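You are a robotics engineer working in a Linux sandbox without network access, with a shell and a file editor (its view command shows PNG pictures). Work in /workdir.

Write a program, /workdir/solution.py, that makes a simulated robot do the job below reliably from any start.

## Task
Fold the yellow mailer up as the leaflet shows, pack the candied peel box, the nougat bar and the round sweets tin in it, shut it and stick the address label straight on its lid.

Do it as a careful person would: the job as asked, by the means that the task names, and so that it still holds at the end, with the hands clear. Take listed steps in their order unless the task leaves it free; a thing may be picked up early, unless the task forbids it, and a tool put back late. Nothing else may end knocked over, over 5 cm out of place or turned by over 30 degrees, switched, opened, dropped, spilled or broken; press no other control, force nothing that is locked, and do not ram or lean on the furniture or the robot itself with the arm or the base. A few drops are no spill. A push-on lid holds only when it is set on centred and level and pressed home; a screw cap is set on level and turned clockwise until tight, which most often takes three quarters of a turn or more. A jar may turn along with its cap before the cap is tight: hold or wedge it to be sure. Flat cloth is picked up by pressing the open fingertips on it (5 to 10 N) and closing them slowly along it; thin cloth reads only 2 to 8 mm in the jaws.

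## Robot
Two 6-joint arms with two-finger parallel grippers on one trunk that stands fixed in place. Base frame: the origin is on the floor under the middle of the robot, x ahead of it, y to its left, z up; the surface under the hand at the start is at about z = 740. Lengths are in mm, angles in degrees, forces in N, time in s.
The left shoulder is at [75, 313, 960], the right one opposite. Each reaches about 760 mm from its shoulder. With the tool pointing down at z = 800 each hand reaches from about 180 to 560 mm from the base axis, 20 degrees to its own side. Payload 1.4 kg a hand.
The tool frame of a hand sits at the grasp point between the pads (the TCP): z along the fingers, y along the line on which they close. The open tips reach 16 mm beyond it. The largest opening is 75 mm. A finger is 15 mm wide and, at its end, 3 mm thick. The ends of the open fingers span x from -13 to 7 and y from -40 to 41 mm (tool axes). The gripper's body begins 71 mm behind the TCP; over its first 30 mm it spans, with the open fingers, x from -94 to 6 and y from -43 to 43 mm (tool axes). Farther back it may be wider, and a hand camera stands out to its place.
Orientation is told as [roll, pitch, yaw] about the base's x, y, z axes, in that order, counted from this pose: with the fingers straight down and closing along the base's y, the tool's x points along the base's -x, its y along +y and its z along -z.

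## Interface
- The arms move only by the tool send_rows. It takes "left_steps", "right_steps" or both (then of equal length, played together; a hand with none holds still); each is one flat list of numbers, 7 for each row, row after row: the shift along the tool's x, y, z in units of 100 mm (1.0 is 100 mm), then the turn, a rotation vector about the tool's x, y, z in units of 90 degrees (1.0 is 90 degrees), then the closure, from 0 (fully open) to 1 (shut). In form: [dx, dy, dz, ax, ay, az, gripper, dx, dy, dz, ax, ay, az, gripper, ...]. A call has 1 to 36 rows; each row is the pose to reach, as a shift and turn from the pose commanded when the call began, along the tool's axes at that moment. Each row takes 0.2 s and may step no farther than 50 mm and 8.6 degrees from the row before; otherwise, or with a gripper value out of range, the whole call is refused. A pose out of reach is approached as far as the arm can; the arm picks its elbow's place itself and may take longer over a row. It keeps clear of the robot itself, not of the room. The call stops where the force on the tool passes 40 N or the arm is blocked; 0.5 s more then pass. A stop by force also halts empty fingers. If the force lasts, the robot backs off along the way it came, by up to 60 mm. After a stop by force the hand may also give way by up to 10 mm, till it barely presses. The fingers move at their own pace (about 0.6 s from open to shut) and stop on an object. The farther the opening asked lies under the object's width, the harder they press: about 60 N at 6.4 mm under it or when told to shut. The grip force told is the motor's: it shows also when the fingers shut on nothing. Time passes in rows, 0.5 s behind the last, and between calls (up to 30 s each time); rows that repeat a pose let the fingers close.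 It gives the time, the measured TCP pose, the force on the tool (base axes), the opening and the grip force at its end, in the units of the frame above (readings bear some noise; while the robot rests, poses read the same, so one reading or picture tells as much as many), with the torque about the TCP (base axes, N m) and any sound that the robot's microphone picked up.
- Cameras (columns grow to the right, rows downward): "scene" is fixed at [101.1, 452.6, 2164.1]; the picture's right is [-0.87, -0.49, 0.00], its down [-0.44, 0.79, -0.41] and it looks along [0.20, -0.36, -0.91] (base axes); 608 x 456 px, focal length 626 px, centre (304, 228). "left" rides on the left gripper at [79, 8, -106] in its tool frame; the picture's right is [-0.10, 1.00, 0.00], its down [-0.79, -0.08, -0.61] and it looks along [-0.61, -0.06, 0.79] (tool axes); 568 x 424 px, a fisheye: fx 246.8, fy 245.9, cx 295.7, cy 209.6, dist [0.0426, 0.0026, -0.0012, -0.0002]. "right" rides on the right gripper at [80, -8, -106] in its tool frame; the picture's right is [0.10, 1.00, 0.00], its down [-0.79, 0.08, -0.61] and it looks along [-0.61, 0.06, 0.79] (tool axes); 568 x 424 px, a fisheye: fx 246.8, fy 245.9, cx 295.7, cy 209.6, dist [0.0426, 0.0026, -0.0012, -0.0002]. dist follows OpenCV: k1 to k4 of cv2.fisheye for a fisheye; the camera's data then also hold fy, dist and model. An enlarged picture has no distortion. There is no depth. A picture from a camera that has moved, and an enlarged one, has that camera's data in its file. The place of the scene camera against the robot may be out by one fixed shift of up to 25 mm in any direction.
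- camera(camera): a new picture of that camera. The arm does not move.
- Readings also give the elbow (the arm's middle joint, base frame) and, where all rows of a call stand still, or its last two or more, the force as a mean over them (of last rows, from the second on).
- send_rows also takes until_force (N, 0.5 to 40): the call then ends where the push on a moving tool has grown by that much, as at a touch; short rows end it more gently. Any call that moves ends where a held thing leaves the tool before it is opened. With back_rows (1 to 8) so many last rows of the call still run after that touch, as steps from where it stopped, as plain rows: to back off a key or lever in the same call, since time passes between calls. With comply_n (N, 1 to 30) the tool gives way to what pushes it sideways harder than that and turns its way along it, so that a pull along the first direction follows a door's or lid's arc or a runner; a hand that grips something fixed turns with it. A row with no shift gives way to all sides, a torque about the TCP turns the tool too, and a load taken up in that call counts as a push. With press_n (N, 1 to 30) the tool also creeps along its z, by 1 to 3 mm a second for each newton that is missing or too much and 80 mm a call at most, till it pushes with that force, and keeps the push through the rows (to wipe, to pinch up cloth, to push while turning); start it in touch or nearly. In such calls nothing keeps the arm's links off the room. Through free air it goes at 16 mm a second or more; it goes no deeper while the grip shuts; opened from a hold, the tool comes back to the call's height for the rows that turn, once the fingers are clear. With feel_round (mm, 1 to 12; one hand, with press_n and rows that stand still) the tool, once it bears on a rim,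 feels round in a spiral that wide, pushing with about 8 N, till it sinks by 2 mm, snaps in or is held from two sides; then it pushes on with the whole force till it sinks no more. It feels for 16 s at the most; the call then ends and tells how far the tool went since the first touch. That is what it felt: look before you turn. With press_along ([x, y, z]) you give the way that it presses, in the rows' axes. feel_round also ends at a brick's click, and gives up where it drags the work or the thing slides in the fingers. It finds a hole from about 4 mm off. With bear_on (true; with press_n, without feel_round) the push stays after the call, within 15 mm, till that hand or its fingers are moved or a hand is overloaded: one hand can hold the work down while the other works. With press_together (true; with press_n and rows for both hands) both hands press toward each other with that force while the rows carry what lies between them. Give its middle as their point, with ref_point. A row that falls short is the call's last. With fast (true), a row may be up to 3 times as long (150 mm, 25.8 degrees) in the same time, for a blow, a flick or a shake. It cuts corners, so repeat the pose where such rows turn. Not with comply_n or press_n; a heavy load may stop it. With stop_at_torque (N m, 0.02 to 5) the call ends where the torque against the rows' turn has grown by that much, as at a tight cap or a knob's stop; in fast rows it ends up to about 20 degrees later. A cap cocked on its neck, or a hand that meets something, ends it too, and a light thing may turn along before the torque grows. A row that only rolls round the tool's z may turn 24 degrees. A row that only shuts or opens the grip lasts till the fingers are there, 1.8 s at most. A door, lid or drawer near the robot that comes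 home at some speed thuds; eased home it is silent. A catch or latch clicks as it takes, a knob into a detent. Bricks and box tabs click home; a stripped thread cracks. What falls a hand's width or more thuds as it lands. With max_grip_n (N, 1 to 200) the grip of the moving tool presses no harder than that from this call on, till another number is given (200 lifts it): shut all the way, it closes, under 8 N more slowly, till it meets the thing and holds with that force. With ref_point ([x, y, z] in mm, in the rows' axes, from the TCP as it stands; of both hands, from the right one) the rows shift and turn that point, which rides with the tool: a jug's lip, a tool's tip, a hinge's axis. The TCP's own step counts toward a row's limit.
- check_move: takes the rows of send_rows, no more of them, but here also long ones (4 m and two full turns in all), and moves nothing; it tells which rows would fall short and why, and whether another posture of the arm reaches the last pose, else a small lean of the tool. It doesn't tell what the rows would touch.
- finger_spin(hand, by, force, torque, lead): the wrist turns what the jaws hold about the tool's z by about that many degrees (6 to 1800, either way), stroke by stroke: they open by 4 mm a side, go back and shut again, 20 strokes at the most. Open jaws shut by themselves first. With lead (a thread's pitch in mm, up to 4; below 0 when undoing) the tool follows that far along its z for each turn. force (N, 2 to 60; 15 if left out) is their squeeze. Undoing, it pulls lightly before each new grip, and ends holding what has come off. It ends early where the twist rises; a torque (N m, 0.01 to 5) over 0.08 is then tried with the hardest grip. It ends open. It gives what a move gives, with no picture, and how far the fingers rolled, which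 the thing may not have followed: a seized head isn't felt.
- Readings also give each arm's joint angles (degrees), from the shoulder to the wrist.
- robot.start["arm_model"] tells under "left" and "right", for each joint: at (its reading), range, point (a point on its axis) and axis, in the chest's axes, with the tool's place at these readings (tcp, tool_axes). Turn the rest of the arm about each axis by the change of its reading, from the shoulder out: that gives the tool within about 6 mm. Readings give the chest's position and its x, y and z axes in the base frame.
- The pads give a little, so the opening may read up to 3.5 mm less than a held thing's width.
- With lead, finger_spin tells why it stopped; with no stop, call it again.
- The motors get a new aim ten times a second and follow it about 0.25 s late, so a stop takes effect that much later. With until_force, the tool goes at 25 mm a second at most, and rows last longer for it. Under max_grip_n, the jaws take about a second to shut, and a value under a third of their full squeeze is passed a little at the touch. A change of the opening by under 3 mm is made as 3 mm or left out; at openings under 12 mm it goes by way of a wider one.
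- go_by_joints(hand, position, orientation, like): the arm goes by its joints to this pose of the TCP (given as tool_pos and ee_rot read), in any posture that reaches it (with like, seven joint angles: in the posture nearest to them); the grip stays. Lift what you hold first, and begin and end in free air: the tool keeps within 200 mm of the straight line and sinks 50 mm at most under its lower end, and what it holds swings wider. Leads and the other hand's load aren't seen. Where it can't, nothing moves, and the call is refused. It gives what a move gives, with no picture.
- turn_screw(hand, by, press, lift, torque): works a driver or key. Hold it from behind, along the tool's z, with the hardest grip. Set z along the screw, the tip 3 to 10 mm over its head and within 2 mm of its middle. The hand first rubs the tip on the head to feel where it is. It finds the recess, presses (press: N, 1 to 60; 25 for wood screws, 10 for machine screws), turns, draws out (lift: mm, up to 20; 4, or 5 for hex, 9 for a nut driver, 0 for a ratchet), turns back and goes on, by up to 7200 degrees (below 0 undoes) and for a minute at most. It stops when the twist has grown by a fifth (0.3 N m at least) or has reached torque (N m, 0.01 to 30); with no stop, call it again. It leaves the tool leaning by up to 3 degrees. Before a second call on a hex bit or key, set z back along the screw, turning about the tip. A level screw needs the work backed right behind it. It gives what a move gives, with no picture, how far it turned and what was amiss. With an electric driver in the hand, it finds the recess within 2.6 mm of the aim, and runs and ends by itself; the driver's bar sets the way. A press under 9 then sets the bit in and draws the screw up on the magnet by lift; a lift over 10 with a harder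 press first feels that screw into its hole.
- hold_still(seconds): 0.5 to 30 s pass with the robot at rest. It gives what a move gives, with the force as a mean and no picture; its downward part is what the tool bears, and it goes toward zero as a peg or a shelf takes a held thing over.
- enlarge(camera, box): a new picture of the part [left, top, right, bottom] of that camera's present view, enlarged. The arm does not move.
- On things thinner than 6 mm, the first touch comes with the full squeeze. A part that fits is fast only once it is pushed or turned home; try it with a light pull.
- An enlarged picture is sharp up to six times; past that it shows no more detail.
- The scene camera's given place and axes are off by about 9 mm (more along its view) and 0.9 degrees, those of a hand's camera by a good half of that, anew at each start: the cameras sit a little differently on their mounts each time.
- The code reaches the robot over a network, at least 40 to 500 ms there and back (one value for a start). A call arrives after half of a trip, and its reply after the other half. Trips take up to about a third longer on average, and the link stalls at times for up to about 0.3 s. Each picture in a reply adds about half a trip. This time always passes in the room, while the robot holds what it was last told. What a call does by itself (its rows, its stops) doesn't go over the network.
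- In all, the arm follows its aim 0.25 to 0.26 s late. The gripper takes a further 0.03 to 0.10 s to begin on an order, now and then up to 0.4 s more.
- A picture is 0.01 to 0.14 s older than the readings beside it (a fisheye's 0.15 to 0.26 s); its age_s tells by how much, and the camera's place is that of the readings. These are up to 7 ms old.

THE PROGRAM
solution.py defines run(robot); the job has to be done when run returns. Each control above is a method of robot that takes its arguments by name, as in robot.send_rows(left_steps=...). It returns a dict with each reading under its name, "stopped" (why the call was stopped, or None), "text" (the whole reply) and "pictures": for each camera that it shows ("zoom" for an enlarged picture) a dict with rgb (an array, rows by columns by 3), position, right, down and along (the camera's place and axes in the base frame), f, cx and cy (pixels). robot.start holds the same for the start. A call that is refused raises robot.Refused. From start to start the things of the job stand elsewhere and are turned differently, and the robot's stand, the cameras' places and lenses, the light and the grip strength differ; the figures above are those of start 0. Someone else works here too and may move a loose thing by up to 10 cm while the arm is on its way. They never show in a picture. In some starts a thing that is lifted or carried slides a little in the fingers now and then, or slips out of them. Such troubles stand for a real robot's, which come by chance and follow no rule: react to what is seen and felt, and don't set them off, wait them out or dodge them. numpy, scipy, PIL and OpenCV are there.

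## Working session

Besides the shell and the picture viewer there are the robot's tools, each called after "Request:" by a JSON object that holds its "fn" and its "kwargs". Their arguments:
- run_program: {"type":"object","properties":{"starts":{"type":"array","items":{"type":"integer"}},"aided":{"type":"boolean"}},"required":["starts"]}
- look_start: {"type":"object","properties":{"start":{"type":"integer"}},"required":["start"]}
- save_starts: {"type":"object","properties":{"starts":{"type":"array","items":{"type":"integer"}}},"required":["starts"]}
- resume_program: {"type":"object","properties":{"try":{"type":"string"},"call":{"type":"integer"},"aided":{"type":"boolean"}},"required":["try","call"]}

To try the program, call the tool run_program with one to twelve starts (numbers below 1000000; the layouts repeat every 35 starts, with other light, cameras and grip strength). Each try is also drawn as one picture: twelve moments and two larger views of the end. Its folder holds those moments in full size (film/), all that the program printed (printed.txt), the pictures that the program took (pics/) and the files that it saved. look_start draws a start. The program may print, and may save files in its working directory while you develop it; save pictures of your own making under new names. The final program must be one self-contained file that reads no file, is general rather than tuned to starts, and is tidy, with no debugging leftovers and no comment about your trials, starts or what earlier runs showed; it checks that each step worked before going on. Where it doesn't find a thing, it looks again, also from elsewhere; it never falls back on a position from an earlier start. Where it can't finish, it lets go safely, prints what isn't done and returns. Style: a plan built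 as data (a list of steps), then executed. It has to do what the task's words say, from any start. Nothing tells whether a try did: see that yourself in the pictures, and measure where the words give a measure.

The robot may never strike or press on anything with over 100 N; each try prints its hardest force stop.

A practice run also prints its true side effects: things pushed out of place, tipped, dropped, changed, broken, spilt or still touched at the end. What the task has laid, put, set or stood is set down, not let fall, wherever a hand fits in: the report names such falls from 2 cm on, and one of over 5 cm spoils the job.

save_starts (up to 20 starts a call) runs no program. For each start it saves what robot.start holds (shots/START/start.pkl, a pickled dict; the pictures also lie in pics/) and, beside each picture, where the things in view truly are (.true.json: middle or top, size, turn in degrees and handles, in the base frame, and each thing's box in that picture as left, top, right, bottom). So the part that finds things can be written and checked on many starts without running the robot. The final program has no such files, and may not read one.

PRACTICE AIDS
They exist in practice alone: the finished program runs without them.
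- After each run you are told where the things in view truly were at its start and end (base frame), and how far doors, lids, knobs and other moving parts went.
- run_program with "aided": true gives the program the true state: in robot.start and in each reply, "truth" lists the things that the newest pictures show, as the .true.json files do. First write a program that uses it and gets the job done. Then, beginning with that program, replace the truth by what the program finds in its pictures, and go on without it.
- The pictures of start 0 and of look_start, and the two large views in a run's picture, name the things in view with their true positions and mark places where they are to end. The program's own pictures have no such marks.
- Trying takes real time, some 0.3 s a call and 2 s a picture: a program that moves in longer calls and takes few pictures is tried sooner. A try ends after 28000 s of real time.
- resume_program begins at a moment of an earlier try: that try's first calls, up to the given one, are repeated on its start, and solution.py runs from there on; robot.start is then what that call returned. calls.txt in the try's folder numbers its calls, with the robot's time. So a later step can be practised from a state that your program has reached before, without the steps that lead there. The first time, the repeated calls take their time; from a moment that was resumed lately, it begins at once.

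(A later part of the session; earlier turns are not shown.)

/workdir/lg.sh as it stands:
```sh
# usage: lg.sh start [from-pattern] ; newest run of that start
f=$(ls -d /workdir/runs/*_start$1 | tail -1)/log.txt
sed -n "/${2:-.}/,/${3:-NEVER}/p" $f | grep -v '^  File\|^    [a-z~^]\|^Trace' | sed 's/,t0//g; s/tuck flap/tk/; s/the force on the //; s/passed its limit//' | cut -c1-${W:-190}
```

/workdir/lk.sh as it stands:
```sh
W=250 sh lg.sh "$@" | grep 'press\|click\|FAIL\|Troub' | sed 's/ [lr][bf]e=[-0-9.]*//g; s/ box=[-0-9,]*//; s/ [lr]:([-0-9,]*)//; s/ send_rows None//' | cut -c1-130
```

Request:
{"fn": "run_program", "kwargs": {"starts": [1,3,4,9,12,16], "aided": true}}

```text
start 1: the program ran to its end; ended at 606 s after 248 calls; force stops 0; side effects: parcel is still touched; parcel left side is still touched; parcel left inner is still touched; parcel left roll is still touched; picture: runs/065_start1/film.png
truly, at the start (base frame, mm): yellow mailer middle [364.0, -58.0, 741.0], turned -70.0 degrees; candied peel box middle [401.0, 362.0, 757.0], turned -128.0 degrees; yellow mailer inside top [368.0, -56.0, 743.0], turned -70.0 degrees; nougat bar middle [467.0, 317.0, 757.0], turned -121.0 degrees; round sweets tin middle [335.0, 407.0, 757.0], turned -124.0 degrees; address label middle [409.0, -397.0, 815.0], turned -105.0 degrees; yellow mailer front wall middle [279.0, -88.0, 741.0], turned to 0.0 degrees (shut 90.0, open 0.0); yellow mailer right front ear middle [317.0, -190.0, 741.0], turned to -0.0 degrees (shut 90.0, open 0.0); yellow mailer right outer wall middle [407.0, -175.0, 741.0], turned to -0.0 degrees (shut 90.0, open 0.0); yellow mailer left front ear middle [243.0, 15.0, 741.0], turned to -0.0 degrees (shut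 90.0, open 0.0); yellow mailer back wall middle [449.0, -27.0, 741.0], turned to -0.0 degrees (shut 90.0, open 0.0); yellow mailer right wall top middle [420.0, -213.0, 741.0], turned to 0.0 degrees (shut 90.0, open 0.0); yellow mailer left outer wall middle [322.0, 60.0, 741.0], turned to -0.0 degrees (shut 90.0, open 0.0); yellow mailer right back ear middle [485.0, -130.0, 741.0], turned to 0.0 degrees (shut 90.0, open 0.0); yellow mailer right inner wall middle [433.0, -250.0, 741.0], turned to 0.0 degrees (shut 90.0, open 0.0); yellow mailer left back ear middle [411.0, 75.0, 741.0], turned to 0.0 degrees (shut 90.0, open 0.0)
truly, at the end (base frame, mm): yellow mailer middle [411.0, -47.0, 741.0], turned -91.0 degrees; candied peel box middle [401.0, 362.0, 757.0], turned -128.0 degrees; yellow mailer inside top [415.0, -48.0, 743.0], turned -91.0 degrees; nougat bar middle [467.0, 317.0, 757.0], turned -121.0 degrees; round sweets tin middle [335.0, 407.0, 757.0], turned -124.0 degrees; address label middle [409.0, -397.0, 815.0], turned -105.0 degrees; yellow mailer left outer wall middle [412.0, 41.0, 778.0], turned to 89.8 degrees (shut 90.0, open 0.0); yellow mailer left inner wall middle [412.0, 34.0, 781.0], turned to 109.5 degrees (shut 90.0, open 0.0); yellow mailer left front ear middle [377.0, 38.0, 780.0], turned to 89.5 degrees (shut 90.0, open 0.0); yellow mailer left back ear middle [447.0, 37.0, 780.0], turned to 89.5 degrees (shut 90.0, open 0.0); yellow mailer left wall top middle [412.0, 38.0, 816.0], turned to 69.3 degrees (shut 90.0, open 0.0); yellow mailer right outer wall middle [409.0, -172.0, 741.0], turned to 0.0 degrees (shut 90.0, open 0.0); yellow mailer right back ear middle [469.0, -157.0, 776.0], turned to -1.0 degrees (shut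 90.0, open 0.0); yellow mailer right front ear middle [350.0, -156.0, 776.0], turned to -1.3 degrees (shut 90.0, open 0.0); yellow mailer back wall middle [470.0, -48.0, 778.0], turned to 81.6 degrees (shut 90.0, open 0.0); yellow mailer front wall middle [352.0, -47.0, 777.0], turned to 81.9 degrees (shut 90.0, open 0.0)
truly, parts that move: yellow mailer front wall turns from 90 (shut) to 0 (open) degrees: 0 at the start, 0 to 137.6 on the way, 81.9 at the end; yellow mailer right front ear turns from 90 (shut) to 0 (open) degrees: -0 at the start, -3.8 to 1.3 on the way, -1.3 at the end; yellow mailer right outer wall turns from 90 (shut) to 0 (open) degrees: -0 at the start, -0.1 to -0 on the way, 0 at the end; yellow mailer left front ear turns from 90 (shut) to 0 (open) degrees: -0 at the start, -3.8 to 164.4 on the way, 89.5 at the end; yellow mailer back wall turns from 90 (shut) to 0 (open) degrees: -0 at the start, -0 to 139.8 on the way, 81.6 at the end; yellow mailer right wall top turns from 90 (shut) to 0 (open) degrees: 0 at the start, -0.3 to 1.4 on the way, 0.7 at the end; yellow mailer left outer wall turns from 90 (shut) to 0 (open) degrees: -0 at the start, -0 to 90.9 on the way, 89.8 at the end; yellow mailer right back ear turns from 90 (shut) to 0 (open) degrees: 0 at the start, -7.3 to 0 on the way, -1 at the end
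stopped 10 Trouble('the tabs of a side wall did not click into the base')

start 3: the program ran to its end; ended at 526 s after 244 calls; force stops 0; side effects: parcel is still touched; parcel left side is still touched; parcel left inner is still touched; parcel left roll is still touched; picture: runs/065_start3/film.png
truly, at the start (base frame, mm): yellow mailer middle [444.0, -46.0, 741.0], turned -58.0 degrees; candied peel box middle [415.0, 360.0, 757.0], turned 104.0 degrees; yellow mailer inside top [448.0, -44.0, 743.0], turned -58.0 degrees; nougat bar middle [339.0, 335.0, 757.0], turned 111.0 degrees; round sweets tin middle [491.0, 385.0, 757.0], turned 108.0 degrees; address label middle [469.0, -386.0, 815.0], turned -90.0 degrees; order board middle [415.0, 360.0, 744.0], turned 108.0 degrees; yellow mailer left inner wall middle [335.0, 127.0, 741.0], turned to 0.0 degrees (shut 90.0, open 0.0); label feeder middle [512.0, -386.0, 777.0], turned -90.0 degrees; yellow mailer left wall top middle [356.0, 93.0, 741.0], turned to 0.0 degrees (shut 90.0, open 0.0); yellow mailer left outer wall middle [378.0, 60.0, 741.0], turned to -0.0 degrees (shut 90.0, open 0.0); yellow mailer left back ear middle [462.0, 94.0, 741.0], turned to 0.0 degrees (shut 90.0, open 0.0); yellow mailer right front ear middle [427.0, -186.0, 741.0], turned to -0.0 degrees (shut 90.0, open 0.0); yellow mailer left lid wing middle [540.0, 138.0, 741.0], turned to 0.0 degrees (shut 90.0, open 0.0); yellow mailer left front ear middle [311.0, -1.0, 741.0], turned to -0.0 degrees (shut 90.0, open 0.0); yellow mailer right inner wall middle [553.0, -218.0, 741.0], turned to 0.0 degrees (shut 90.0, open 0.0)
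truly, at the end (base frame, mm): yellow mailer middle [415.0, -16.0, 741.0], turned -88.0 degrees; candied peel box middle [415.0, 360.0, 757.0], turned 104.0 degrees; yellow mailer inside top [419.0, -16.0, 743.0], turned -88.0 degrees; round sweets tin middle [491.0, 385.0, 757.0], turned 108.0 degrees; address label middle [469.0, -386.0, 815.0], turned -90.0 degrees; yellow mailer left outer wall middle [411.0, 73.0, 778.0], turned to 89.8 degrees (shut 90.0, open 0.0); yellow mailer left inner wall middle [412.0, 64.0, 781.0], turned to 108.2 degrees (shut 90.0, open 0.0); yellow mailer left front ear middle [377.0, 68.0, 779.0], turned to 89.5 degrees (shut 90.0, open 0.0); yellow mailer left back ear middle [447.0, 71.0, 780.0], turned to 89.5 degrees (shut 90.0, open 0.0); yellow mailer left wall top middle [412.0, 69.0, 816.0], turned to 68.8 degrees (shut 90.0, open 0.0); yellow mailer right outer wall middle [419.0, -141.0, 742.0], turned to 0.0 degrees (shut 90.0, open 0.0); yellow mailer right back ear middle [478.0, -123.0, 776.0], turned to -0.9 degrees (shut 90.0, open 0.0); yellow mailer right front ear middle [360.0, -127.0, 776.0], turned to -0.9 degrees (shut 90.0, open 0.0); yellow mailer back wall middle [474.0, -14.0, 778.0], turned to 81.6 degrees (shut 90.0, open 0.0); yellow mailer front wall middle [356.0, -18.0, 777.0], turned to 83.3 degrees (shut 90.0, open 0.0); yellow mailer right wall top middle [420.0, -181.0, 742.0], turned to 0.8 degrees (shut 90.0, open 0.0)
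truly, parts that move: yellow mailer left inner wall turns from 90 (shut) to 0 (open) degrees: 0 at the start, 0 to 131.3 on the way, 108.2 at the end; yellow mailer left wall top turns from 90 (shut) to 0 (open) degrees: 0 at the start, -0.3 to 69.8 on the way, 68.8 at the end; yellow mailer left outer wall turns from 90 (shut) to 0 (open) degrees: -0 at the start, -0 to 90.4 on the way, 89.8 at the end; yellow mailer left back ear turns from 90 (shut) to 0 (open) degrees: 0 at the start, -7.4 to 154.5 on the way, 89.5 at the end; yellow mailer right front ear turns from 90 (shut) to 0 (open) degrees: -0 at the start, -6.7 to 1.3 on the way, -0.9 at the end; yellow mailer left lid wing turns from 90 (shut) to 0 (open) degrees: 0 at the start, 0 to 9 on the way, 1.4 at the end; yellow mailer left front ear turns from 90 (shut) to 0 (open) degrees: -0 at the start, -6.7 to 166.5 on the way, 89.5 at the end; yellow mailer right inner wall turns from 90 (shut) to 0 (open) degrees: 0 at the start, 0 to 46 on the way, 22.2 at the end
stopped 10 Trouble('the tabs of a side wall did not click into the base')

start 4: the program ran to its end; ended at 593 s after 275 calls; force stops 5, the hardest at 59 N; side effects: parcel is still touched; parcel left side is still touched; picture: runs/065_start4/film.png
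truly, at the start (base frame, mm): yellow mailer middle [312.0, 138.0, 741.0], turned -106.0 degrees; candied peel box middle [298.0, 523.0, 757.0], turned -96.0 degrees; yellow mailer inside top [316.0, 137.0, 743.0], turned -106.0 degrees; nougat bar middle [378.0, 520.0, 757.0], turned -89.0 degrees; round sweets tin middle [218.0, 526.0, 757.0], turned -92.0 degrees; address label middle [332.0, -235.0, 815.0], turned -85.0 degrees; yellow mailer right outer wall middle [278.0, 18.0, 741.0], turned to -0.0 degrees (shut 90.0, open 0.0); yellow mailer right wall top middle [267.0, -20.0, 741.0], turned to 0.0 degrees (shut 90.0, open 0.0); yellow mailer right inner wall middle [256.0, -58.0, 741.0], turned to 0.0 degrees (shut 90.0, open 0.0); yellow mailer right front ear middle [197.0, 58.0, 741.0], turned to -0.0 degrees (shut 90.0, open 0.0); yellow mailer right back ear middle [368.0, 9.0, 741.0], turned to 0.0 degrees (shut 90.0, open 0.0); yellow mailer front wall middle [226.0, 163.0, 741.0], turned to 0.0 degrees (shut 90.0, open 0.0); yellow mailer back wall middle [400.0, 114.0, 741.0], turned to -0.0 degrees (shut 90.0, open 0.0); order board middle [298.0, 523.0, 744.0], turned -92.0 degrees; yellow mailer right lid wing middle [456.0, -11.0, 741.0], turned to 0.0 degrees (shut 90.0, open 0.0); label feeder middle [375.0, -231.0, 777.0], turned -85.0 degrees
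truly, at the end (base frame, mm): yellow mailer middle [409.0, 133.0, 741.0], turned -88.0 degrees; candied peel box middle [298.0, 523.0, 757.0], turned -96.0 degrees; yellow mailer inside top [413.0, 133.0, 743.0], turned -88.0 degrees; nougat bar middle [378.0, 520.0, 757.0], turned -89.0 degrees; round sweets tin middle [218.0, 526.0, 757.0], turned -92.0 degrees; address label middle [332.0, -235.0, 815.0], turned -85.0 degrees; yellow mailer left outer wall middle [404.0, 258.0, 741.0], turned to -0.0 degrees (shut 90.0, open 0.0); yellow mailer left front ear middle [345.0, 239.0, 776.0], turned to -1.2 degrees (shut 90.0, open 0.0); yellow mailer right outer wall middle [415.0, 8.0, 741.0], turned to 0.0 degrees (shut 90.0, open 0.0); yellow mailer left wall top middle [403.0, 298.0, 742.0], turned to 1.9 degrees (shut 90.0, open 0.0); yellow mailer left back ear middle [465.0, 244.0, 776.0], turned to 0.4 degrees (shut 90.0, open 0.0); yellow mailer back wall middle [470.0, 135.0, 778.0], turned to 80.5 degrees (shut 90.0, open 0.0); yellow mailer right back ear middle [474.0, 27.0, 776.0], turned to -1.0 degrees (shut 90.0, open 0.0); yellow mailer front wall middle [350.0, 131.0, 777.0], turned to 81.1 degrees (shut 90.0, open 0.0); yellow mailer right front ear middle [354.0, 22.0, 776.0], turned to -1.2 degrees (shut 90.0, open 0.0); yellow mailer left inner wall middle [402.0, 317.0, 774.0], turned to 61.5 degrees (shut 90.0, open 0.0)
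truly, parts that move: yellow mailer right outer wall turns from 90 (shut) to 0 (open) degrees: -0 at the start, -0 to 0.1 on the way, 0 at the end; yellow mailer right wall top turns from 90 (shut) to 0 (open) degrees: 0 at the start, -0.3 to 0.9 on the way, 0.1 at the end; yellow mailer right inner wall turns from 90 (shut) to 0 (open) degrees: 0 at the start, 0 to 45.5 on the way, 21.5 at the end; yellow mailer right front ear turns from 90 (shut) to 0 (open) degrees: -0 at the start, -2.5 to 1.4 on the way, -1.2 at the end; yellow mailer right back ear turns from 90 (shut) to 0 (open) degrees: 0 at the start, -7.1 to 0 on the way, -1 at the end; yellow mailer front wall turns from 90 (shut) to 0 (open) degrees: 0 at the start, 0 to 136.5 on the way, 81.1 at the end; yellow mailer back wall turns from 90 (shut) to 0 (open) degrees: -0 at the start, -0 to 139.7 on the way, 80.5 at the end; yellow mailer right lid wing turns from 90 (shut) to 0 (open) degrees: 0 at the start, 0 to 0 on the way, 0 at the end
stopped 10 Trouble('the tabs of a side wall did not click into the base')

start 9: the program ran to its end; ended at 791 s after 325 calls; force stops 0; side effects: parcel right side is still touched; parcel right inner is still touched; parcel left side is still touched; parcel left inner is still touched; parcel right roll is still touched; parcel left roll is still touched; picture: runs/065_start9/film.png
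truly, at the start (base frame, mm): yellow mailer middle [435.0, 34.0, 741.0], turned -83.0 degrees; candied peel box middle [438.0, 418.0, 757.0], turned -110.0 degrees; yellow mailer inside top [439.0, 34.0, 743.0], turned -83.0 degrees; nougat bar middle [515.0, 396.0, 757.0], turned -103.0 degrees; round sweets tin middle [361.0, 440.0, 757.0], turned -106.0 degrees; address label middle [381.0, -294.0, 815.0], turned -79.0 degrees; label feeder middle [423.0, -286.0, 777.0], turned -79.0 degrees; yellow mailer right inner wall middle [458.0, -169.0, 741.0], turned to 0.0 degrees (shut 90.0, open 0.0); order board middle [438.0, 418.0, 744.0], turned -106.0 degrees; yellow mailer right wall top middle [453.0, -130.0, 741.0], turned to 0.0 degrees (shut 90.0, open 0.0); yellow mailer right front ear middle [359.0, -84.0, 741.0], turned to -0.0 degrees (shut 90.0, open 0.0); yellow mailer right outer wall middle [449.0, -90.0, 741.0], turned to -0.0 degrees (shut 90.0, open 0.0); yellow mailer left inner wall middle [412.0, 237.0, 741.0], turned to 0.0 degrees (shut 90.0, open 0.0); yellow mailer left wall top middle [416.0, 198.0, 741.0], turned to 0.0 degrees (shut 90.0, open 0.0); yellow mailer right back ear middle [536.0, -64.0, 741.0], turned to 0.0 degrees (shut 90.0, open 0.0)
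truly, at the end (base frame, mm): yellow mailer middle [405.0, 118.0, 741.0], turned -92.0 degrees; candied peel box middle [438.0, 418.0, 757.0], turned -110.0 degrees; yellow mailer inside top [409.0, 118.0, 743.0], turned -92.0 degrees; nougat bar middle [515.0, 396.0, 757.0], turned -103.0 degrees; round sweets tin middle [361.0, 440.0, 757.0], turned -106.0 degrees; address label middle [381.0, -294.0, 815.0], turned -79.0 degrees; yellow mailer left outer wall middle [408.0, 206.0, 778.0], turned to 90.3 degrees (shut 90.0, open 0.0); yellow mailer right inner wall middle [403.0, 42.0, 781.0], turned to 91.4 degrees (shut 90.0, open 0.0); yellow mailer right outer wall middle [402.0, 30.0, 778.0], turned to 89.2 degrees (shut 90.0, open 0.0); yellow mailer left inner wall middle [408.0, 200.0, 779.0], turned to 90.6 degrees (shut 90.0, open 0.0); yellow mailer left front ear middle [377.0, 204.0, 777.0], turned to 89.9 degrees (shut 90.0, open 0.0); yellow mailer right front ear middle [371.0, 34.0, 777.0], turned to 89.4 degrees (shut 90.0, open 0.0); yellow mailer right back ear middle [434.0, 32.0, 777.0], turned to 89.4 degrees (shut 90.0, open 0.0); yellow mailer left back ear middle [439.0, 202.0, 777.0], turned to 89.9 degrees (shut 90.0, open 0.0); yellow mailer right wall top middle [402.0, 33.0, 815.0], turned to 78.6 degrees (shut 90.0, open 0.0); yellow mailer left wall top middle [408.0, 203.0, 814.0], turned to 89.8 degrees (shut 90.0, open 0.0)
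truly, parts that move: yellow mailer right inner wall turns from 90 (shut) to 0 (open) degrees: 0 at the start, 0 to 92.1 on the way, 91.4 at the end; yellow mailer right wall top turns from 90 (shut) to 0 (open) degrees: 0 at the start, -0.5 to 97.3 on the way, 78.6 at the end; yellow mailer right front ear turns from 90 (shut) to 0 (open) degrees: -0 at the start, -5 to 160.4 on the way, 89.4 at the end; yellow mailer right outer wall turns from 90 (shut) to 0 (open) degrees: -0 at the start, -0.1 to 90.3 on the way, 89.2 at the end; yellow mailer left inner wall turns from 90 (shut) to 0 (open) degrees: 0 at the start, 0 to 133.5 on the way, 90.6 at the end; yellow mailer left wall top turns from 90 (shut) to 0 (open) degrees: 0 at the start, -0.3 to 89.9 on the way, 89.8 at the end; yellow mailer right back ear turns from 90 (shut) to 0 (open) degrees: 0 at the start, -7.9 to 159.2 on the way, 89.4 at the end; yellow mailer left front ear turns from 90 (shut) to 0 (open) degrees: -0 at the start, -5 to 172 on the way, 89.9 at the end
stopped 12 Trouble('the tabs of a side wall did not click into the base')

start 12: the program ran to its end; ended at 436 s after 165 calls; force stops 0; side effects: parcel is still touched; parcel left side is still touched; picture: runs/065_start12/film.png
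truly, at the start (base frame, mm): yellow mailer middle [369.0, -47.0, 741.0], turned -120.0 degrees; candied peel box middle [438.0, 334.0, 757.0], turned 175.0 degrees; yellow mailer inside top [372.0, -49.0, 743.0], turned -120.0 degrees; nougat bar middle [436.0, 254.0, 757.0], turned -178.0 degrees; round sweets tin middle [440.0, 414.0, 757.0], turned 179.0 degrees; address label middle [327.0, -414.0, 815.0], turned -68.0 degrees; yellow mailer right front ear middle [237.0, -97.0, 741.0], turned to -0.0 degrees (shut 90.0, open 0.0); yellow mailer front wall middle [291.0, -2.0, 741.0], turned to 0.0 degrees (shut 90.0, open 0.0); yellow mailer right outer wall middle [307.0, -155.0, 741.0], turned to -0.0 degrees (shut 90.0, open 0.0); yellow mailer right wall top middle [287.0, -190.0, 741.0], turned to 0.0 degrees (shut 90.0, open 0.0); yellow mailer right inner wall middle [267.0, -224.0, 741.0], turned to 0.0 degrees (shut 90.0, open 0.0); yellow mailer right back ear middle [392.0, -186.0, 741.0], turned to 0.0 degrees (shut 90.0, open 0.0); yellow mailer left front ear middle [346.0, 92.0, 741.0], turned to -0.0 degrees (shut 90.0, open 0.0); yellow mailer back wall middle [447.0, -92.0, 741.0], turned to -0.0 degrees (shut 90.0, open 0.0); order board middle [438.0, 334.0, 744.0], turned 179.0 degrees; yellow mailer left outer wall middle [431.0, 62.0, 741.0], turned to -0.0 degrees (shut 90.0, open 0.0)
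truly, at the end (base frame, mm): yellow mailer middle [407.0, -64.0, 741.0], turned -92.0 degrees; candied peel box middle [438.0, 334.0, 757.0], turned 175.0 degrees; yellow mailer inside top [411.0, -64.0, 743.0], turned -92.0 degrees; nougat bar middle [436.0, 254.0, 757.0], turned -178.0 degrees; round sweets tin middle [440.0, 414.0, 757.0], turned 179.0 degrees; address label middle [327.0, -414.0, 815.0], turned -68.0 degrees; yellow mailer left outer wall middle [410.0, 61.0, 741.0], turned to -0.0 degrees (shut 90.0, open 0.0); yellow mailer left wall top middle [411.0, 101.0, 742.0], turned to 0.2 degrees (shut 90.0, open 0.0); yellow mailer left front ear middle [351.0, 46.0, 776.0], turned to -0.9 degrees (shut 90.0, open 0.0); yellow mailer right outer wall middle [403.0, -189.0, 742.0], turned to 0.0 degrees (shut 90.0, open 0.0); yellow mailer left inner wall middle [412.0, 138.0, 753.0], turned to 18.6 degrees (shut 90.0, open 0.0); yellow mailer back wall middle [469.0, -66.0, 777.0], turned to 76.8 degrees (shut 90.0, open 0.0); yellow mailer right back ear middle [466.0, -175.0, 776.0], turned to -1.0 degrees (shut 90.0, open 0.0); yellow mailer front wall middle [349.0, -63.0, 777.0], turned to 83.1 degrees (shut 90.0, open 0.0); yellow mailer left back ear middle [472.0, 43.0, 776.0], turned to -1.0 degrees (shut 90.0, open 0.0); yellow mailer right front ear middle [345.0, -172.0, 776.0], turned to -0.9 degrees (shut 90.0, open 0.0)
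truly, parts that move: yellow mailer right front ear turns from 90 (shut) to 0 (open) degrees: -0 at the start, -6.7 to 1.4 on the way, -0.9 at the end; yellow mailer front wall turns from 90 (shut) to 0 (open) degrees: 0 at the start, 0 to 139.6 on the way, 83.1 at the end; yellow mailer right outer wall turns from 90 (shut) to 0 (open) degrees: -0 at the start, -0 to 0.1 on the way, 0 at the end; yellow mailer right wall top turns from 90 (shut) to 0 (open) degrees: 0 at the start, -0.3 to 0.5 on the way, 0.5 at the end; yellow mailer right inner wall turns from 90 (shut) to 0 (open) degrees: 0 at the start, -0.1 to 46.2 on the way, 22.1 at the end; yellow mailer right back ear turns from 90 (shut) to 0 (open) degrees: 0 at the start, -6.7 to 0.1 on the way, -1 at the end; yellow mailer left front ear turns from 90 (shut) to 0 (open) degrees: -0 at the start, -6.7 to 0.1 on the way, -0.9 at the end; yellow mailer back wall turns from 90 (shut) to 0 (open) degrees: -0 at the start, -0 to 139.5 on the way, 76.8 at the end
stopped 9 Trouble('a hand met something in its way')

start 16: the program ran to its end; ended at 1162 s after 527 calls; force stops 0; side effects: none; picture: runs/065_start16/film.png
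truly, at the start (base frame, mm): yellow mailer middle [357.0, 28.0, 741.0], turned -124.0 degrees; candied peel box middle [391.0, 392.0, 757.0], turned -80.0 degrees; yellow mailer inside top [361.0, 25.0, 743.0], turned -124.0 degrees; nougat bar middle [469.0, 412.0, 757.0], turned -73.0 degrees; round sweets tin middle [314.0, 373.0, 757.0], turned -76.0 degrees; address label middle [276.0, -376.0, 815.0], turned -100.0 degrees; order board middle [391.0, 392.0, 744.0], turned -76.0 degrees; yellow mailer right outer wall middle [288.0, -76.0, 741.0], turned to -0.0 degrees (shut 90.0, open 0.0); yellow mailer right front ear middle [223.0, -13.0, 741.0], turned to -0.0 degrees (shut 90.0, open 0.0); yellow mailer right wall top middle [265.0, -109.0, 741.0], turned to 0.0 degrees (shut 90.0, open 0.0); yellow mailer left front ear middle [344.0, 168.0, 741.0], turned to -0.0 degrees (shut 90.0, open 0.0); yellow mailer left inner wall middle [471.0, 197.0, 741.0], turned to 0.0 degrees (shut 90.0, open 0.0); yellow mailer right inner wall middle [243.0, -142.0, 741.0], turned to 0.0 degrees (shut 90.0, open 0.0); yellow mailer left wall top middle [449.0, 164.0, 741.0], turned to 0.0 degrees (shut 90.0, open 0.0); yellow mailer right back ear middle [370.0, -112.0, 741.0], turned to 0.0 degrees (shut 90.0, open 0.0); yellow mailer front wall middle [282.0, 78.0, 741.0], turned to 0.0 degrees (shut 90.0, open 0.0)
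truly, at the end (base frame, mm): yellow mailer middle [394.0, 16.0, 741.0], turned -90.0 degrees; nougat bar middle [395.0, 16.0, 768.0], turned -89.0 degrees; address label middle [276.0, -376.0, 815.0], turned -100.0 degrees; label feeder middle [318.0, -384.0, 777.0], turned -100.0 degrees; order board middle [391.0, 392.0, 744.0], turned -76.0 degrees; yellow mailer left wall top middle [394.0, 101.0, 815.0], turned to 88.0 degrees (shut 90.0, open 0.0); yellow mailer left front ear middle [364.0, 101.0, 777.0], turned to 89.5 degrees (shut 90.0, open 0.0); yellow mailer left outer wall middle [394.0, 105.0, 778.0], turned to 89.6 degrees (shut 90.0, open 0.0); yellow mailer left lid wing middle [391.0, 93.0, 797.0], turned to 90.4 degrees (shut 90.0, open 0.0)
truly, parts that move: yellow mailer right outer wall turns from 90 (shut) to 0 (open) degrees: -0 at the start, -0.1 to 90.4 on the way, 89.6 at the end; yellow mailer right front ear turns from 90 (shut) to 0 (open) degrees: -0 at the start, -5.3 to 163.7 on the way, 89.5 at the end; yellow mailer right wall top turns from 90 (shut) to 0 (open) degrees: 0 at the start, -0.3 to 90.6 on the way, 89.6 at the end; yellow mailer left front ear turns from 90 (shut) to 0 (open) degrees: -0 at the start, -5.3 to 171.5 on the way, 89.5 at the end; yellow mailer left inner wall turns from 90 (shut) to 0 (open) degrees: 0 at the start, 0 to 131.6 on the way, 91.4 at the end; yellow mailer right inner wall turns from 90 (shut) to 0 (open) degrees: 0 at the start, 0 to 133 on the way, 89.8 at the end; yellow mailer left wall top turns from 90 (shut) to 0 (open) degrees: 0 at the start, -0.4 to 89.8 on the way, 88 at the end; yellow mailer right back ear turns from 90 (shut) to 0 (open) degrees: 0 at the start, -5 to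 164.7 on the way, 89.5 at the end
gave up 18 press the lid home
```

```bash
cd /workdir && for s in 1 3; do echo "# $s"; sh lk.sh $s '== 9' | sed 's/ L([-0-9,]*)//; s/ 0.0 / /' | awk 'NR<=5||NR==9||NR==10||NR==15||NR==17||NR==23'; done; echo "# 9"; sh lk.sh 9 '== 9' '== 10'| sed 's/ L([-0-9,]*)//; s/ 0.0 / /' | awk 'NR%2==1';  echo "# 16"; sh lk.sh 16 '== 9' '== 12'| sed 's/ L([-0-9,]*)//; s/ 0.0 / /' | awk 'NR%2==1'
```

```text
# 1
193 press 3 0 e(-0,2,2) w8.5 f3 | B=80 F=82 lI=120 lO=90 lT=59 
194 press 20 None e(2,3,3) w8.5 f23 | B=80 F=82 lI=120 lO=90 lT=60 
195 press 29 0 e(0,2,-2) w8.5 f29 | B=80 F=82 lI=118 lO=90 lT=61 
196 press 30 0 e(0,2,-2) w8.5 f30 | B=80 F=82 lI=118 lO=90 lT=62 
197 press 30 0 e(0,2,-2) w8.8 f32 | B=80 F=82 lI=117 lO=90 lT=62 
201 press 32 0 e(2,2,-2) w8.8 f30 | B=81 F=82 lI=116 lO=90 lT=64 
202 press 32 13 e(2,0,-5) w12.8 f30 | B=81 F=82 lI=109 lO=90 lT=69 
207 press 3 0 e(0,1,-1) w8.5 f2 | B=82 F=82 lI=112 lO=90 lT=68 
209 press 31 0 e(0,0,-4) w8.5 f31 | B=82 F=82 lI=112 lO=90 lT=68 
215 press 35 0 e(0,1,-4) w8.5 f34 | B=82 F=82 lI=112 lO=90 lT=68 
# 3
189 press 3 0 e(1,-1,-0) w8.7 f4 | B=81 F=83 lI=120 lO=90 lT=60 
190 press 20 None e(4,1,-0) w8.7 f20 | B=81 F=83 lI=120 lO=90 lT=60 
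191 press 29 0 e(5,-0,-3) w8.7 f28 | B=81 F=83 lI=119 lO=90 lT=61 
192 press 31 0 e(6,-0,-4) w8.7 f30 | B=81 F=83 lI=119 lO=90 lT=61 
193 press 32 0 e(6,-0,-4) w8.7 f29 | B=81 F=83 lI=118 lO=90 lT=61 
197 press 32 0 e(6,-0,-4) w8.7 f29 | B=81 F=83 lI=118 lO=90 lT=62 
198 press 33 13 e(8,-0,-5) w12.4 f30 | B=81 F=83 lI=109 lO=90 lT=68 
203 press 3 0 e(1,-0,-0) w8.7 f3 | B=81 F=83 lI=111 lO=90 lT=69 
205 press 31 0 e(6,1,-5) w8.7 f29 | B=81 F=83 lI=111 lO=90 lT=69 
211 press 35 0 e(7,1,-5) w8.7 f31 | B=82 F=83 lI=111 lO=90 lT=69 
# 9
211 press 3 0 e(0,2,0) w8.8 f6 | B=80 F=83 lI=120 lO=90 lT=59 
213 press 29 0 e(4,6,-1) w8.8 f29 | B=80 F=83 lI=118 lO=90 lT=61 
215 press 31 0 e(4,6,-1) w8.8 f28 | B=81 F=83 lI=117 lO=90 lT=62 
217 press 33 0 e(4,6,-1) w8.8 f33 | B=81 F=83 lI=116 lO=90 lT=64 
219 press 33 0 e(4,6,-1) w8.8 f30 | B=81 F=83 lI=115 lO=90 lT=65 
221 press 34 13 e(6,7,-1) w12.4 f32 | B=81 F=83 lI=108 lO=90 lT=70 
223 press 32 13 e(6,6,-1) w12.4 f32 | B=81 F=83 lI=108 lO=90 lT=70 
225 press 3 0 e(0,2,0) w9.2 f4 | B=81 F=83 lI=111 lO=90 lT=69 
227 press 31 0 e(4,6,-2) w9.2 f28 | B=82 F=83 lI=108 lO=90 lT=72 
229 press 35 0 e(4,7,-2) w9.2 f32 | B=82 F=83 lI=103 lO=90 lT=77 
   !231 ['heard: click, click']
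232 press 36 13 e(6,7,-3) w12.8 f34 | B=85 F=87 lI=90 lO=90 lT=90 
239 press 22 None 4 e(4,4,-1) w8.8 f21 | B=88 F=88 lI=91 lO=90 lT=89 
# 16
203 press 3 0 e(-0,2,1) w11.3 f3 | B=79 F=83 lI=120 lO=90 lT=57 
205 press 29 0 e(-2,0,-3) w9.0 f28 | B=80 F=83 lI=119 lO=90 lT=60 
207 press 31 0 e(-2,0,-3) w9.0 f30 | B=80 F=83 lI=118 lO=90 lT=62 
209 press 32 0 e(-2,0,-3) w9.0 f31 | B=80 F=83 lI=116 lO=90 lT=64 
211 press 33 0 e(-2,0,-4) w9.0 f31 | B=81 F=83 lI=114 lO=90 lT=66 
213 press 32 13 e(-0,1,-4) w14.0 f33 | B=81 F=83 lI=106 lO=90 lT=70 
215 press 30 13 e(-0,0,-4) w13.8 f31 | B=81 F=83 lI=106 lO=90 lT=70 
217 press 3 0 e(0,1,0) w13.3 f4 | B=81 F=83 lI=107 lO=90 lT=70 
219 press 31 0 e(-0,0,-4) w13.3 f29 | B=81 F=83 lI=107 lO=90 lT=70 
221 press 34 0 e(-0,0,-4) w13.3 f32 | B=81 F=83 lI=107 lO=90 lT=70 
223 press 35 0 e(-2,0,-4) w8.8 f31 | B=82 F=83 lI=109 lO=90 lT=71 
225 press 36 0 e(-2,0,-4) w8.7 f33 | B=82 F=83 lI=107 lO=90 lT=73 
226 press 36 13 e(-0,0,-5) w12.7 f32 | B=82 F=85 lI=96 lO=90 lT=83 
228 press 3 None e(2,1,-2) w12.7 f1 | B=85 F=86 lI=90 lO=90 lT=90 
272 press 3 0 e(-2,-0,0) w11.3 f4 | lI=91 lO=90 lT=90 rI=122 rO=90 rT=56 
274 press 29 0 e(-3,-0,-4) w8.9 f29 | lI=91 lO=90 lT=90 rI=118 rO=90 rT=62 
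276 press 30 0 e(-3,-0,-4) w9.0 f29 | lI=91 lO=90 lT=90 rI=114 rO=90 rT=66 
278 press 32 0 e(-4,-0,-4) w9.0 f29 | lI=91 lO=90 lT=90 rI=111 rO=90 rT=69 
280 press 33 0 e(-4,-0,-4) w9.0 f32 | lI=91 lO=90 lT=90 rI=107 rO=90 rT=73 
281 press 32 13 e(-5,-0,-6) w12.8 f32 | lI=91 lO=90 lT=90 rI=90 rO=90 rT=91 
283 press 3 None e(-2,1,-2) w13.0 f2 | lI=91 lO=90 lT=90 rI=90 rO=90 rT=90 
```

```bash
cd /workdir && F='s/ [lr][bf]e=\(8[6-9]\|9[0-5]\)//g; s/ box=[-0-9,]*//; s/ [BF]=[0-9]*//g; s/ l[IOT]=\(8[89]\|9[01]\)//g'; W=250 sh lg.sh 9 '== 11' | sed "$F" | cut -c1-110 | awk 'NR<=9||NR%9==0'; echo "# 4"; W=250 sh lg.sh 4 '== 8' '== 9' | sed "$F" | cut -c1-130 | head -12; echo "# 12"; W=150 sh lg.sh 12 '== 8' | head -3; echo "# 16";  W=250 sh lg.sh 16 'lid 83' | sed "$F; s/ r:(.*|/ |/" | cut -c1-130 | head -12
```

```text
== 11 fold the right ears in call 261 t=648.5
264 roll r:(139,-3,95) e(-3,1,4) L(49,-30) w60.0 f3 | rI=30 rO=62 rT=8.6 
265 roll r:(84,-5,84) e(-3,-1,5) L(50,-30) w75.2 f4 | rI=33 rO=90 rT=10 
266 roll r:(62,-3,64) e(-6,1,6) L(32,-31) w66.0 f3 | rI=47 rO=90 rT=45 
267 roll r:(70,-1,38) e(-5,3,4) L(6,-31) w39.6 f3 | rI=51 rO=89 rT=94 
268 roll r:(76,-1,34) e(-5,3,5) L(1,-31) w22.8 f3 | rI=65 rO=89 rT=97 
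270 press 3 0 0.0 r:(80,-38,88) e(-4,3,11) L(1,-28) w19.2 f10 | rI=91 rO=89 rT=79 
271 press 20 None 0.0 r:(77,-36,79) e(-7,5,2) L(2,-29) w20.8 f21 | rI=92 rO=89 rT=78 
272 press 29 0 0.0 r:(77,-37,76) e(-7,4,-1) L(2,-28) w20.8 f31 | rI=92 rO=89 rT=78 
281 press 30 13 0.0 r:(77,-37,76) e(-7,4,-1) L(2,-28) w21.2 f32 | rI=91 rO=89 rT=79 
290 press 32 0 0.0 r:(77,-37,77) e(-7,4,-0) L(2,-28) w21.2 f33 | rI=92 rO=89 rT=79 
299 press 20 None 0.0 r:(78,-37,79) e(-6,4,2) L(2,-28) w21.2 f21 | rI=92 rO=89 rT=78 
308 press 33 13 0.0 r:(77,-37,77) e(-7,4,-0) L(2,-28) w21.2 f34 | rI=91 rO=89 rT=79 
317 press 33 0 0.0 r:(77,-37,77) e(-7,4,-0) L(2,-28) w21.2 f34 | rI=91 rO=89 rT=79 
FAILED 12 Traceback (most recent call last):
# 4
== 8 fold the front wall up call 163 t=377.1 lI=21
   miss 172 {'left': array([ -5.,   8., -22.])}
   miss 173 {'left': array([ -4.,  10., -20.])}
   miss 174 {'left': array([ -4.,   9., -19.])}
176 bend 40 F 1.6 l:(-112,-30,-4) e(3,38,22) L(-57,-23) w0.0 f25 | lI=13 
177 bend 80 F 1.5 l:(-109,-32,-7) e(-12,49,22) L(-57,-34) w0.0 f34 | lI=12 
   !178 send_rows stopped in row 3 (left hand): tool  at 48 N (the readings are from after the stop); the commanded pose is now th
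180 bend 120 F 1.5 l:(-99,-31,-2) e(-25,48,27) L(-54,-36) w0.0 f36 | lI=18 
   !181 send_rows None ["left hand out of reach, approached as far as the arm can: row 1 (row 1: the arm would meet the robot's bo
181 bend 120 F 6.9 l:(-98,-32,-2) e(-0,0,-0) L(-54,-36) w0.0 f34 | lI=18 
   !182 send_rows None ["left hand out of reach, approached as far as the arm can: row 1 (row 1: the arm would meet the robot's bo
182 bend 158 F 6.9 l:(-97,-32,-2) e(0,0,-0) L(-54,-36) w0.0 f34 | lI=18 
# 12
== 8 fold the front wall up call 158 t=416.5 box=407,-63,-91 lI=19 rI=22
   miss 165 {'left': array([-11.,   8., -25.])}
FAILED 9 Traceback (most recent call last):
# 16
461 lid 83 l:(6,-48,83) e(1,5,1) L(-30,-4) w74.9 f3 | lW=90 lid=81 rI=90 rO=90 rT=90 rW=89 tk=98 
462 lid 90 l:(6,-49,76) e(1,4,2) L(-30,-4) w74.8 f5 | lid=87 rI=90 rO=90 rT=90 rW=89 tk=92 
466 SEE 0.64 x=390 y=14 yaw=-92 lid=161 | lW=90
lid 0.63 64 -1.6 1.6 0.4
FAILED 17 tuck the lid in
476 astride l:(5,-19,135) e(0,-0,-0) L(-30,-0) w74.8 f2 | lW=90 lid=63 rI=90 rO=90 rT=90 rW=89 tk=107 
477 pinched l:(0,-4,121) e(-5,2,-4) L(-29,-15) w35.8 f3 | lW=90 lid=63 rI=90 rO=90 rT=90 rW=89 tk=107 
478 lid 47 l:(-0,-12,113) e(-5,1,-3) L(-29,-22) w35.8 f4 | lW=90 lid=70 rI=90 rO=90 rT=90 rW=89 tk=104 
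479 lid 55 l:(2,-19,103) e(-3,-1,-3) L(-29,-30) w35.8 f4 | lid=79 rI=90 rO=90 rT=90 rW=89 tk=99 
480 lid 63 l:(1,-23,94) e(-4,-1,-2) L(-29,-38) w35.6 f4 | lid=86 rI=90 rO=90 rT=90 rW=89 tk=93 
481 opened l:(-2,-46,94) e(-7,-4,-7) L(-28,-7) w66.4 f4 | lW=90 lid=72 rI=90 rO=90 rT=90 rW=89 tk=104 
482 lid 75 l:(-1,-52,86) e(-6,-1,-6) L(-28,-3) w75.0 f2 | lW=90 lid=80 rI=90 rO=90 rT=90 rW=89 tk=98 
```

```bash
cd /workdir && for s in 1 3 4 9 12 16; do W=70 sh lg.sh $s '== 7' '== 8' | grep SEE; done; grep -h "SEE.* F=.* B=" runs/061_start3/log.txt | cut -c1-70;  F='s/ [lr][bf]e=\(8[6-9]\|9[0-5]\)//g; s/ box=[-0-9,]*//; s/ [BF]=[0-9]*//g; s/ [lr][IOT]=\(8[89]\|9[01]\)//g'; W=250 sh lg.sh 16 '^484' | sed "$F" | cut -c1-110; for s in 1 3 4 9 12 16; do echo -n "# $s: "; W=130 sh lg.sh $s 'room' '== 5' | grep 'slid' | sed 's/ L([-0-9,]*) w0.0 f[0-9]*//g; s/|.*//; s/ [lr]:([-0-9,]*)//g; s/.*slid//' | tr '\n' ';'; echo; done
```

```text
142 SEE 0.88 x=400 y=-56 yaw=-92 F=86 B=77 | box=411,-48,-91 lI=22 rI=
142 SEE 0.81 x=403 y=-7 yaw=-86 F=80 B=79 | box=415,-16,-88 lI=22 rI=2
163 SEE 0.70 x=401 y=150 yaw=-87 F=261 B=77 | F=81 box=407,146,-88 lI=
162 SEE 0.88 x=402 y=67 yaw=-90 F=84 B=78 | box=408,57,-91 lI=22 rI=16
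158 SEE 0.63 x=404 y=-66 yaw=-92 F=262 B=78 | box=407,-63,-91 lI=19 rI
157 SEE 0.67 x=407 y=-17 yaw=-91 F=82 B=77 | box=406,-16,-90 lI=21 rI=
144 SEE 0.46 x=405 y=-11 yaw=-88 F=248 B=78 | box=415,-20,-90,t0 lI=22
484 lid 90 l:(-0,-55,72) e(-5,-2,-2) L(-29,-3) w74.9 f7 r:(83,-7,78) e(-2,-2,1) L(39,1) w0.0 f22 | lid=92 rW=8
488 SEE 0.58 x=390 y=14 yaw=-92 lid=162 | lW=90
lid 0.63 76 -0.8 1.6 0.4
== 17 tuck the lid in call 489 t=1031.2 lW=90
495 pressed l:(-2,-43,71) e(-2,-4,-5) L(-21,1) w0.0 f28 | lW=90 lid=92 rW=89 tk=90 
498 SEE 0.64 x=390 y=14 yaw=-92 lid=166 | lW=90
lid 0.7 78 -1.6 1.6 0.4
504 pressed l:(-2,-42,71) e(-2,-3,-5) L(-21,1) w0.0 f33 | lW=90 lid=92 rW=89 tk=90 
507 SEE 0.59 x=390 y=14 yaw=-92 lid=163 | lW=90
lid 0.7 78 -1.6 0.8 0.4
FAILED 18 press the lid home
512 pressed l:(-2,-40,71) e(-2,-1,-5) L(-21,1) w0.0 f28 | lW=90 lid=92 rW=89 tk=90 
515 SEE 0.51 x=390 y=14 yaw=-92 lid=165 | lW=90
lid 0.68 78 -1.6 0.8 0.4
523 pressed l:(-4,-41,71) e(-4,-2,-5) L(-21,0) w0.0 f33 | lW=90 lid=92 rW=89 tk=90 
526 SEE 0.61 x=390 y=14 yaw=-92 lid=162 | lW=90
lid 0.69 78 -1.6 1.6 0.4
FAILED 18 press the lid home
# 1:  e(4,5,0) e(-0,-0,2) ;
# 3:  e(-2,-2,0) e(-2,10,2) ;
# 4:  e(-3,-2,1) e(-2,-3,0) ; e(2,-4,1) e(5,-6,0) ; e(3,4,0) e(6,7,1) ;
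# 9:  e(-2,-2,1) e(-2,6,1) ; e(6,3,2) e(2,2,0) ; e(-5,-2,1) e(-6,2,1) ;
# 12:  e(-2,7,2) e(2,-7,0) ; e(6,-2,1) e(4,0,2) ; e(2,6,1) e(-0,-1,-1) ;
# 16:  e(4,6,1) e(-0,-2,0) ; e(-4,-3,0) e(1,-8,0) L(-0,2) w0.3 f3 ;
```

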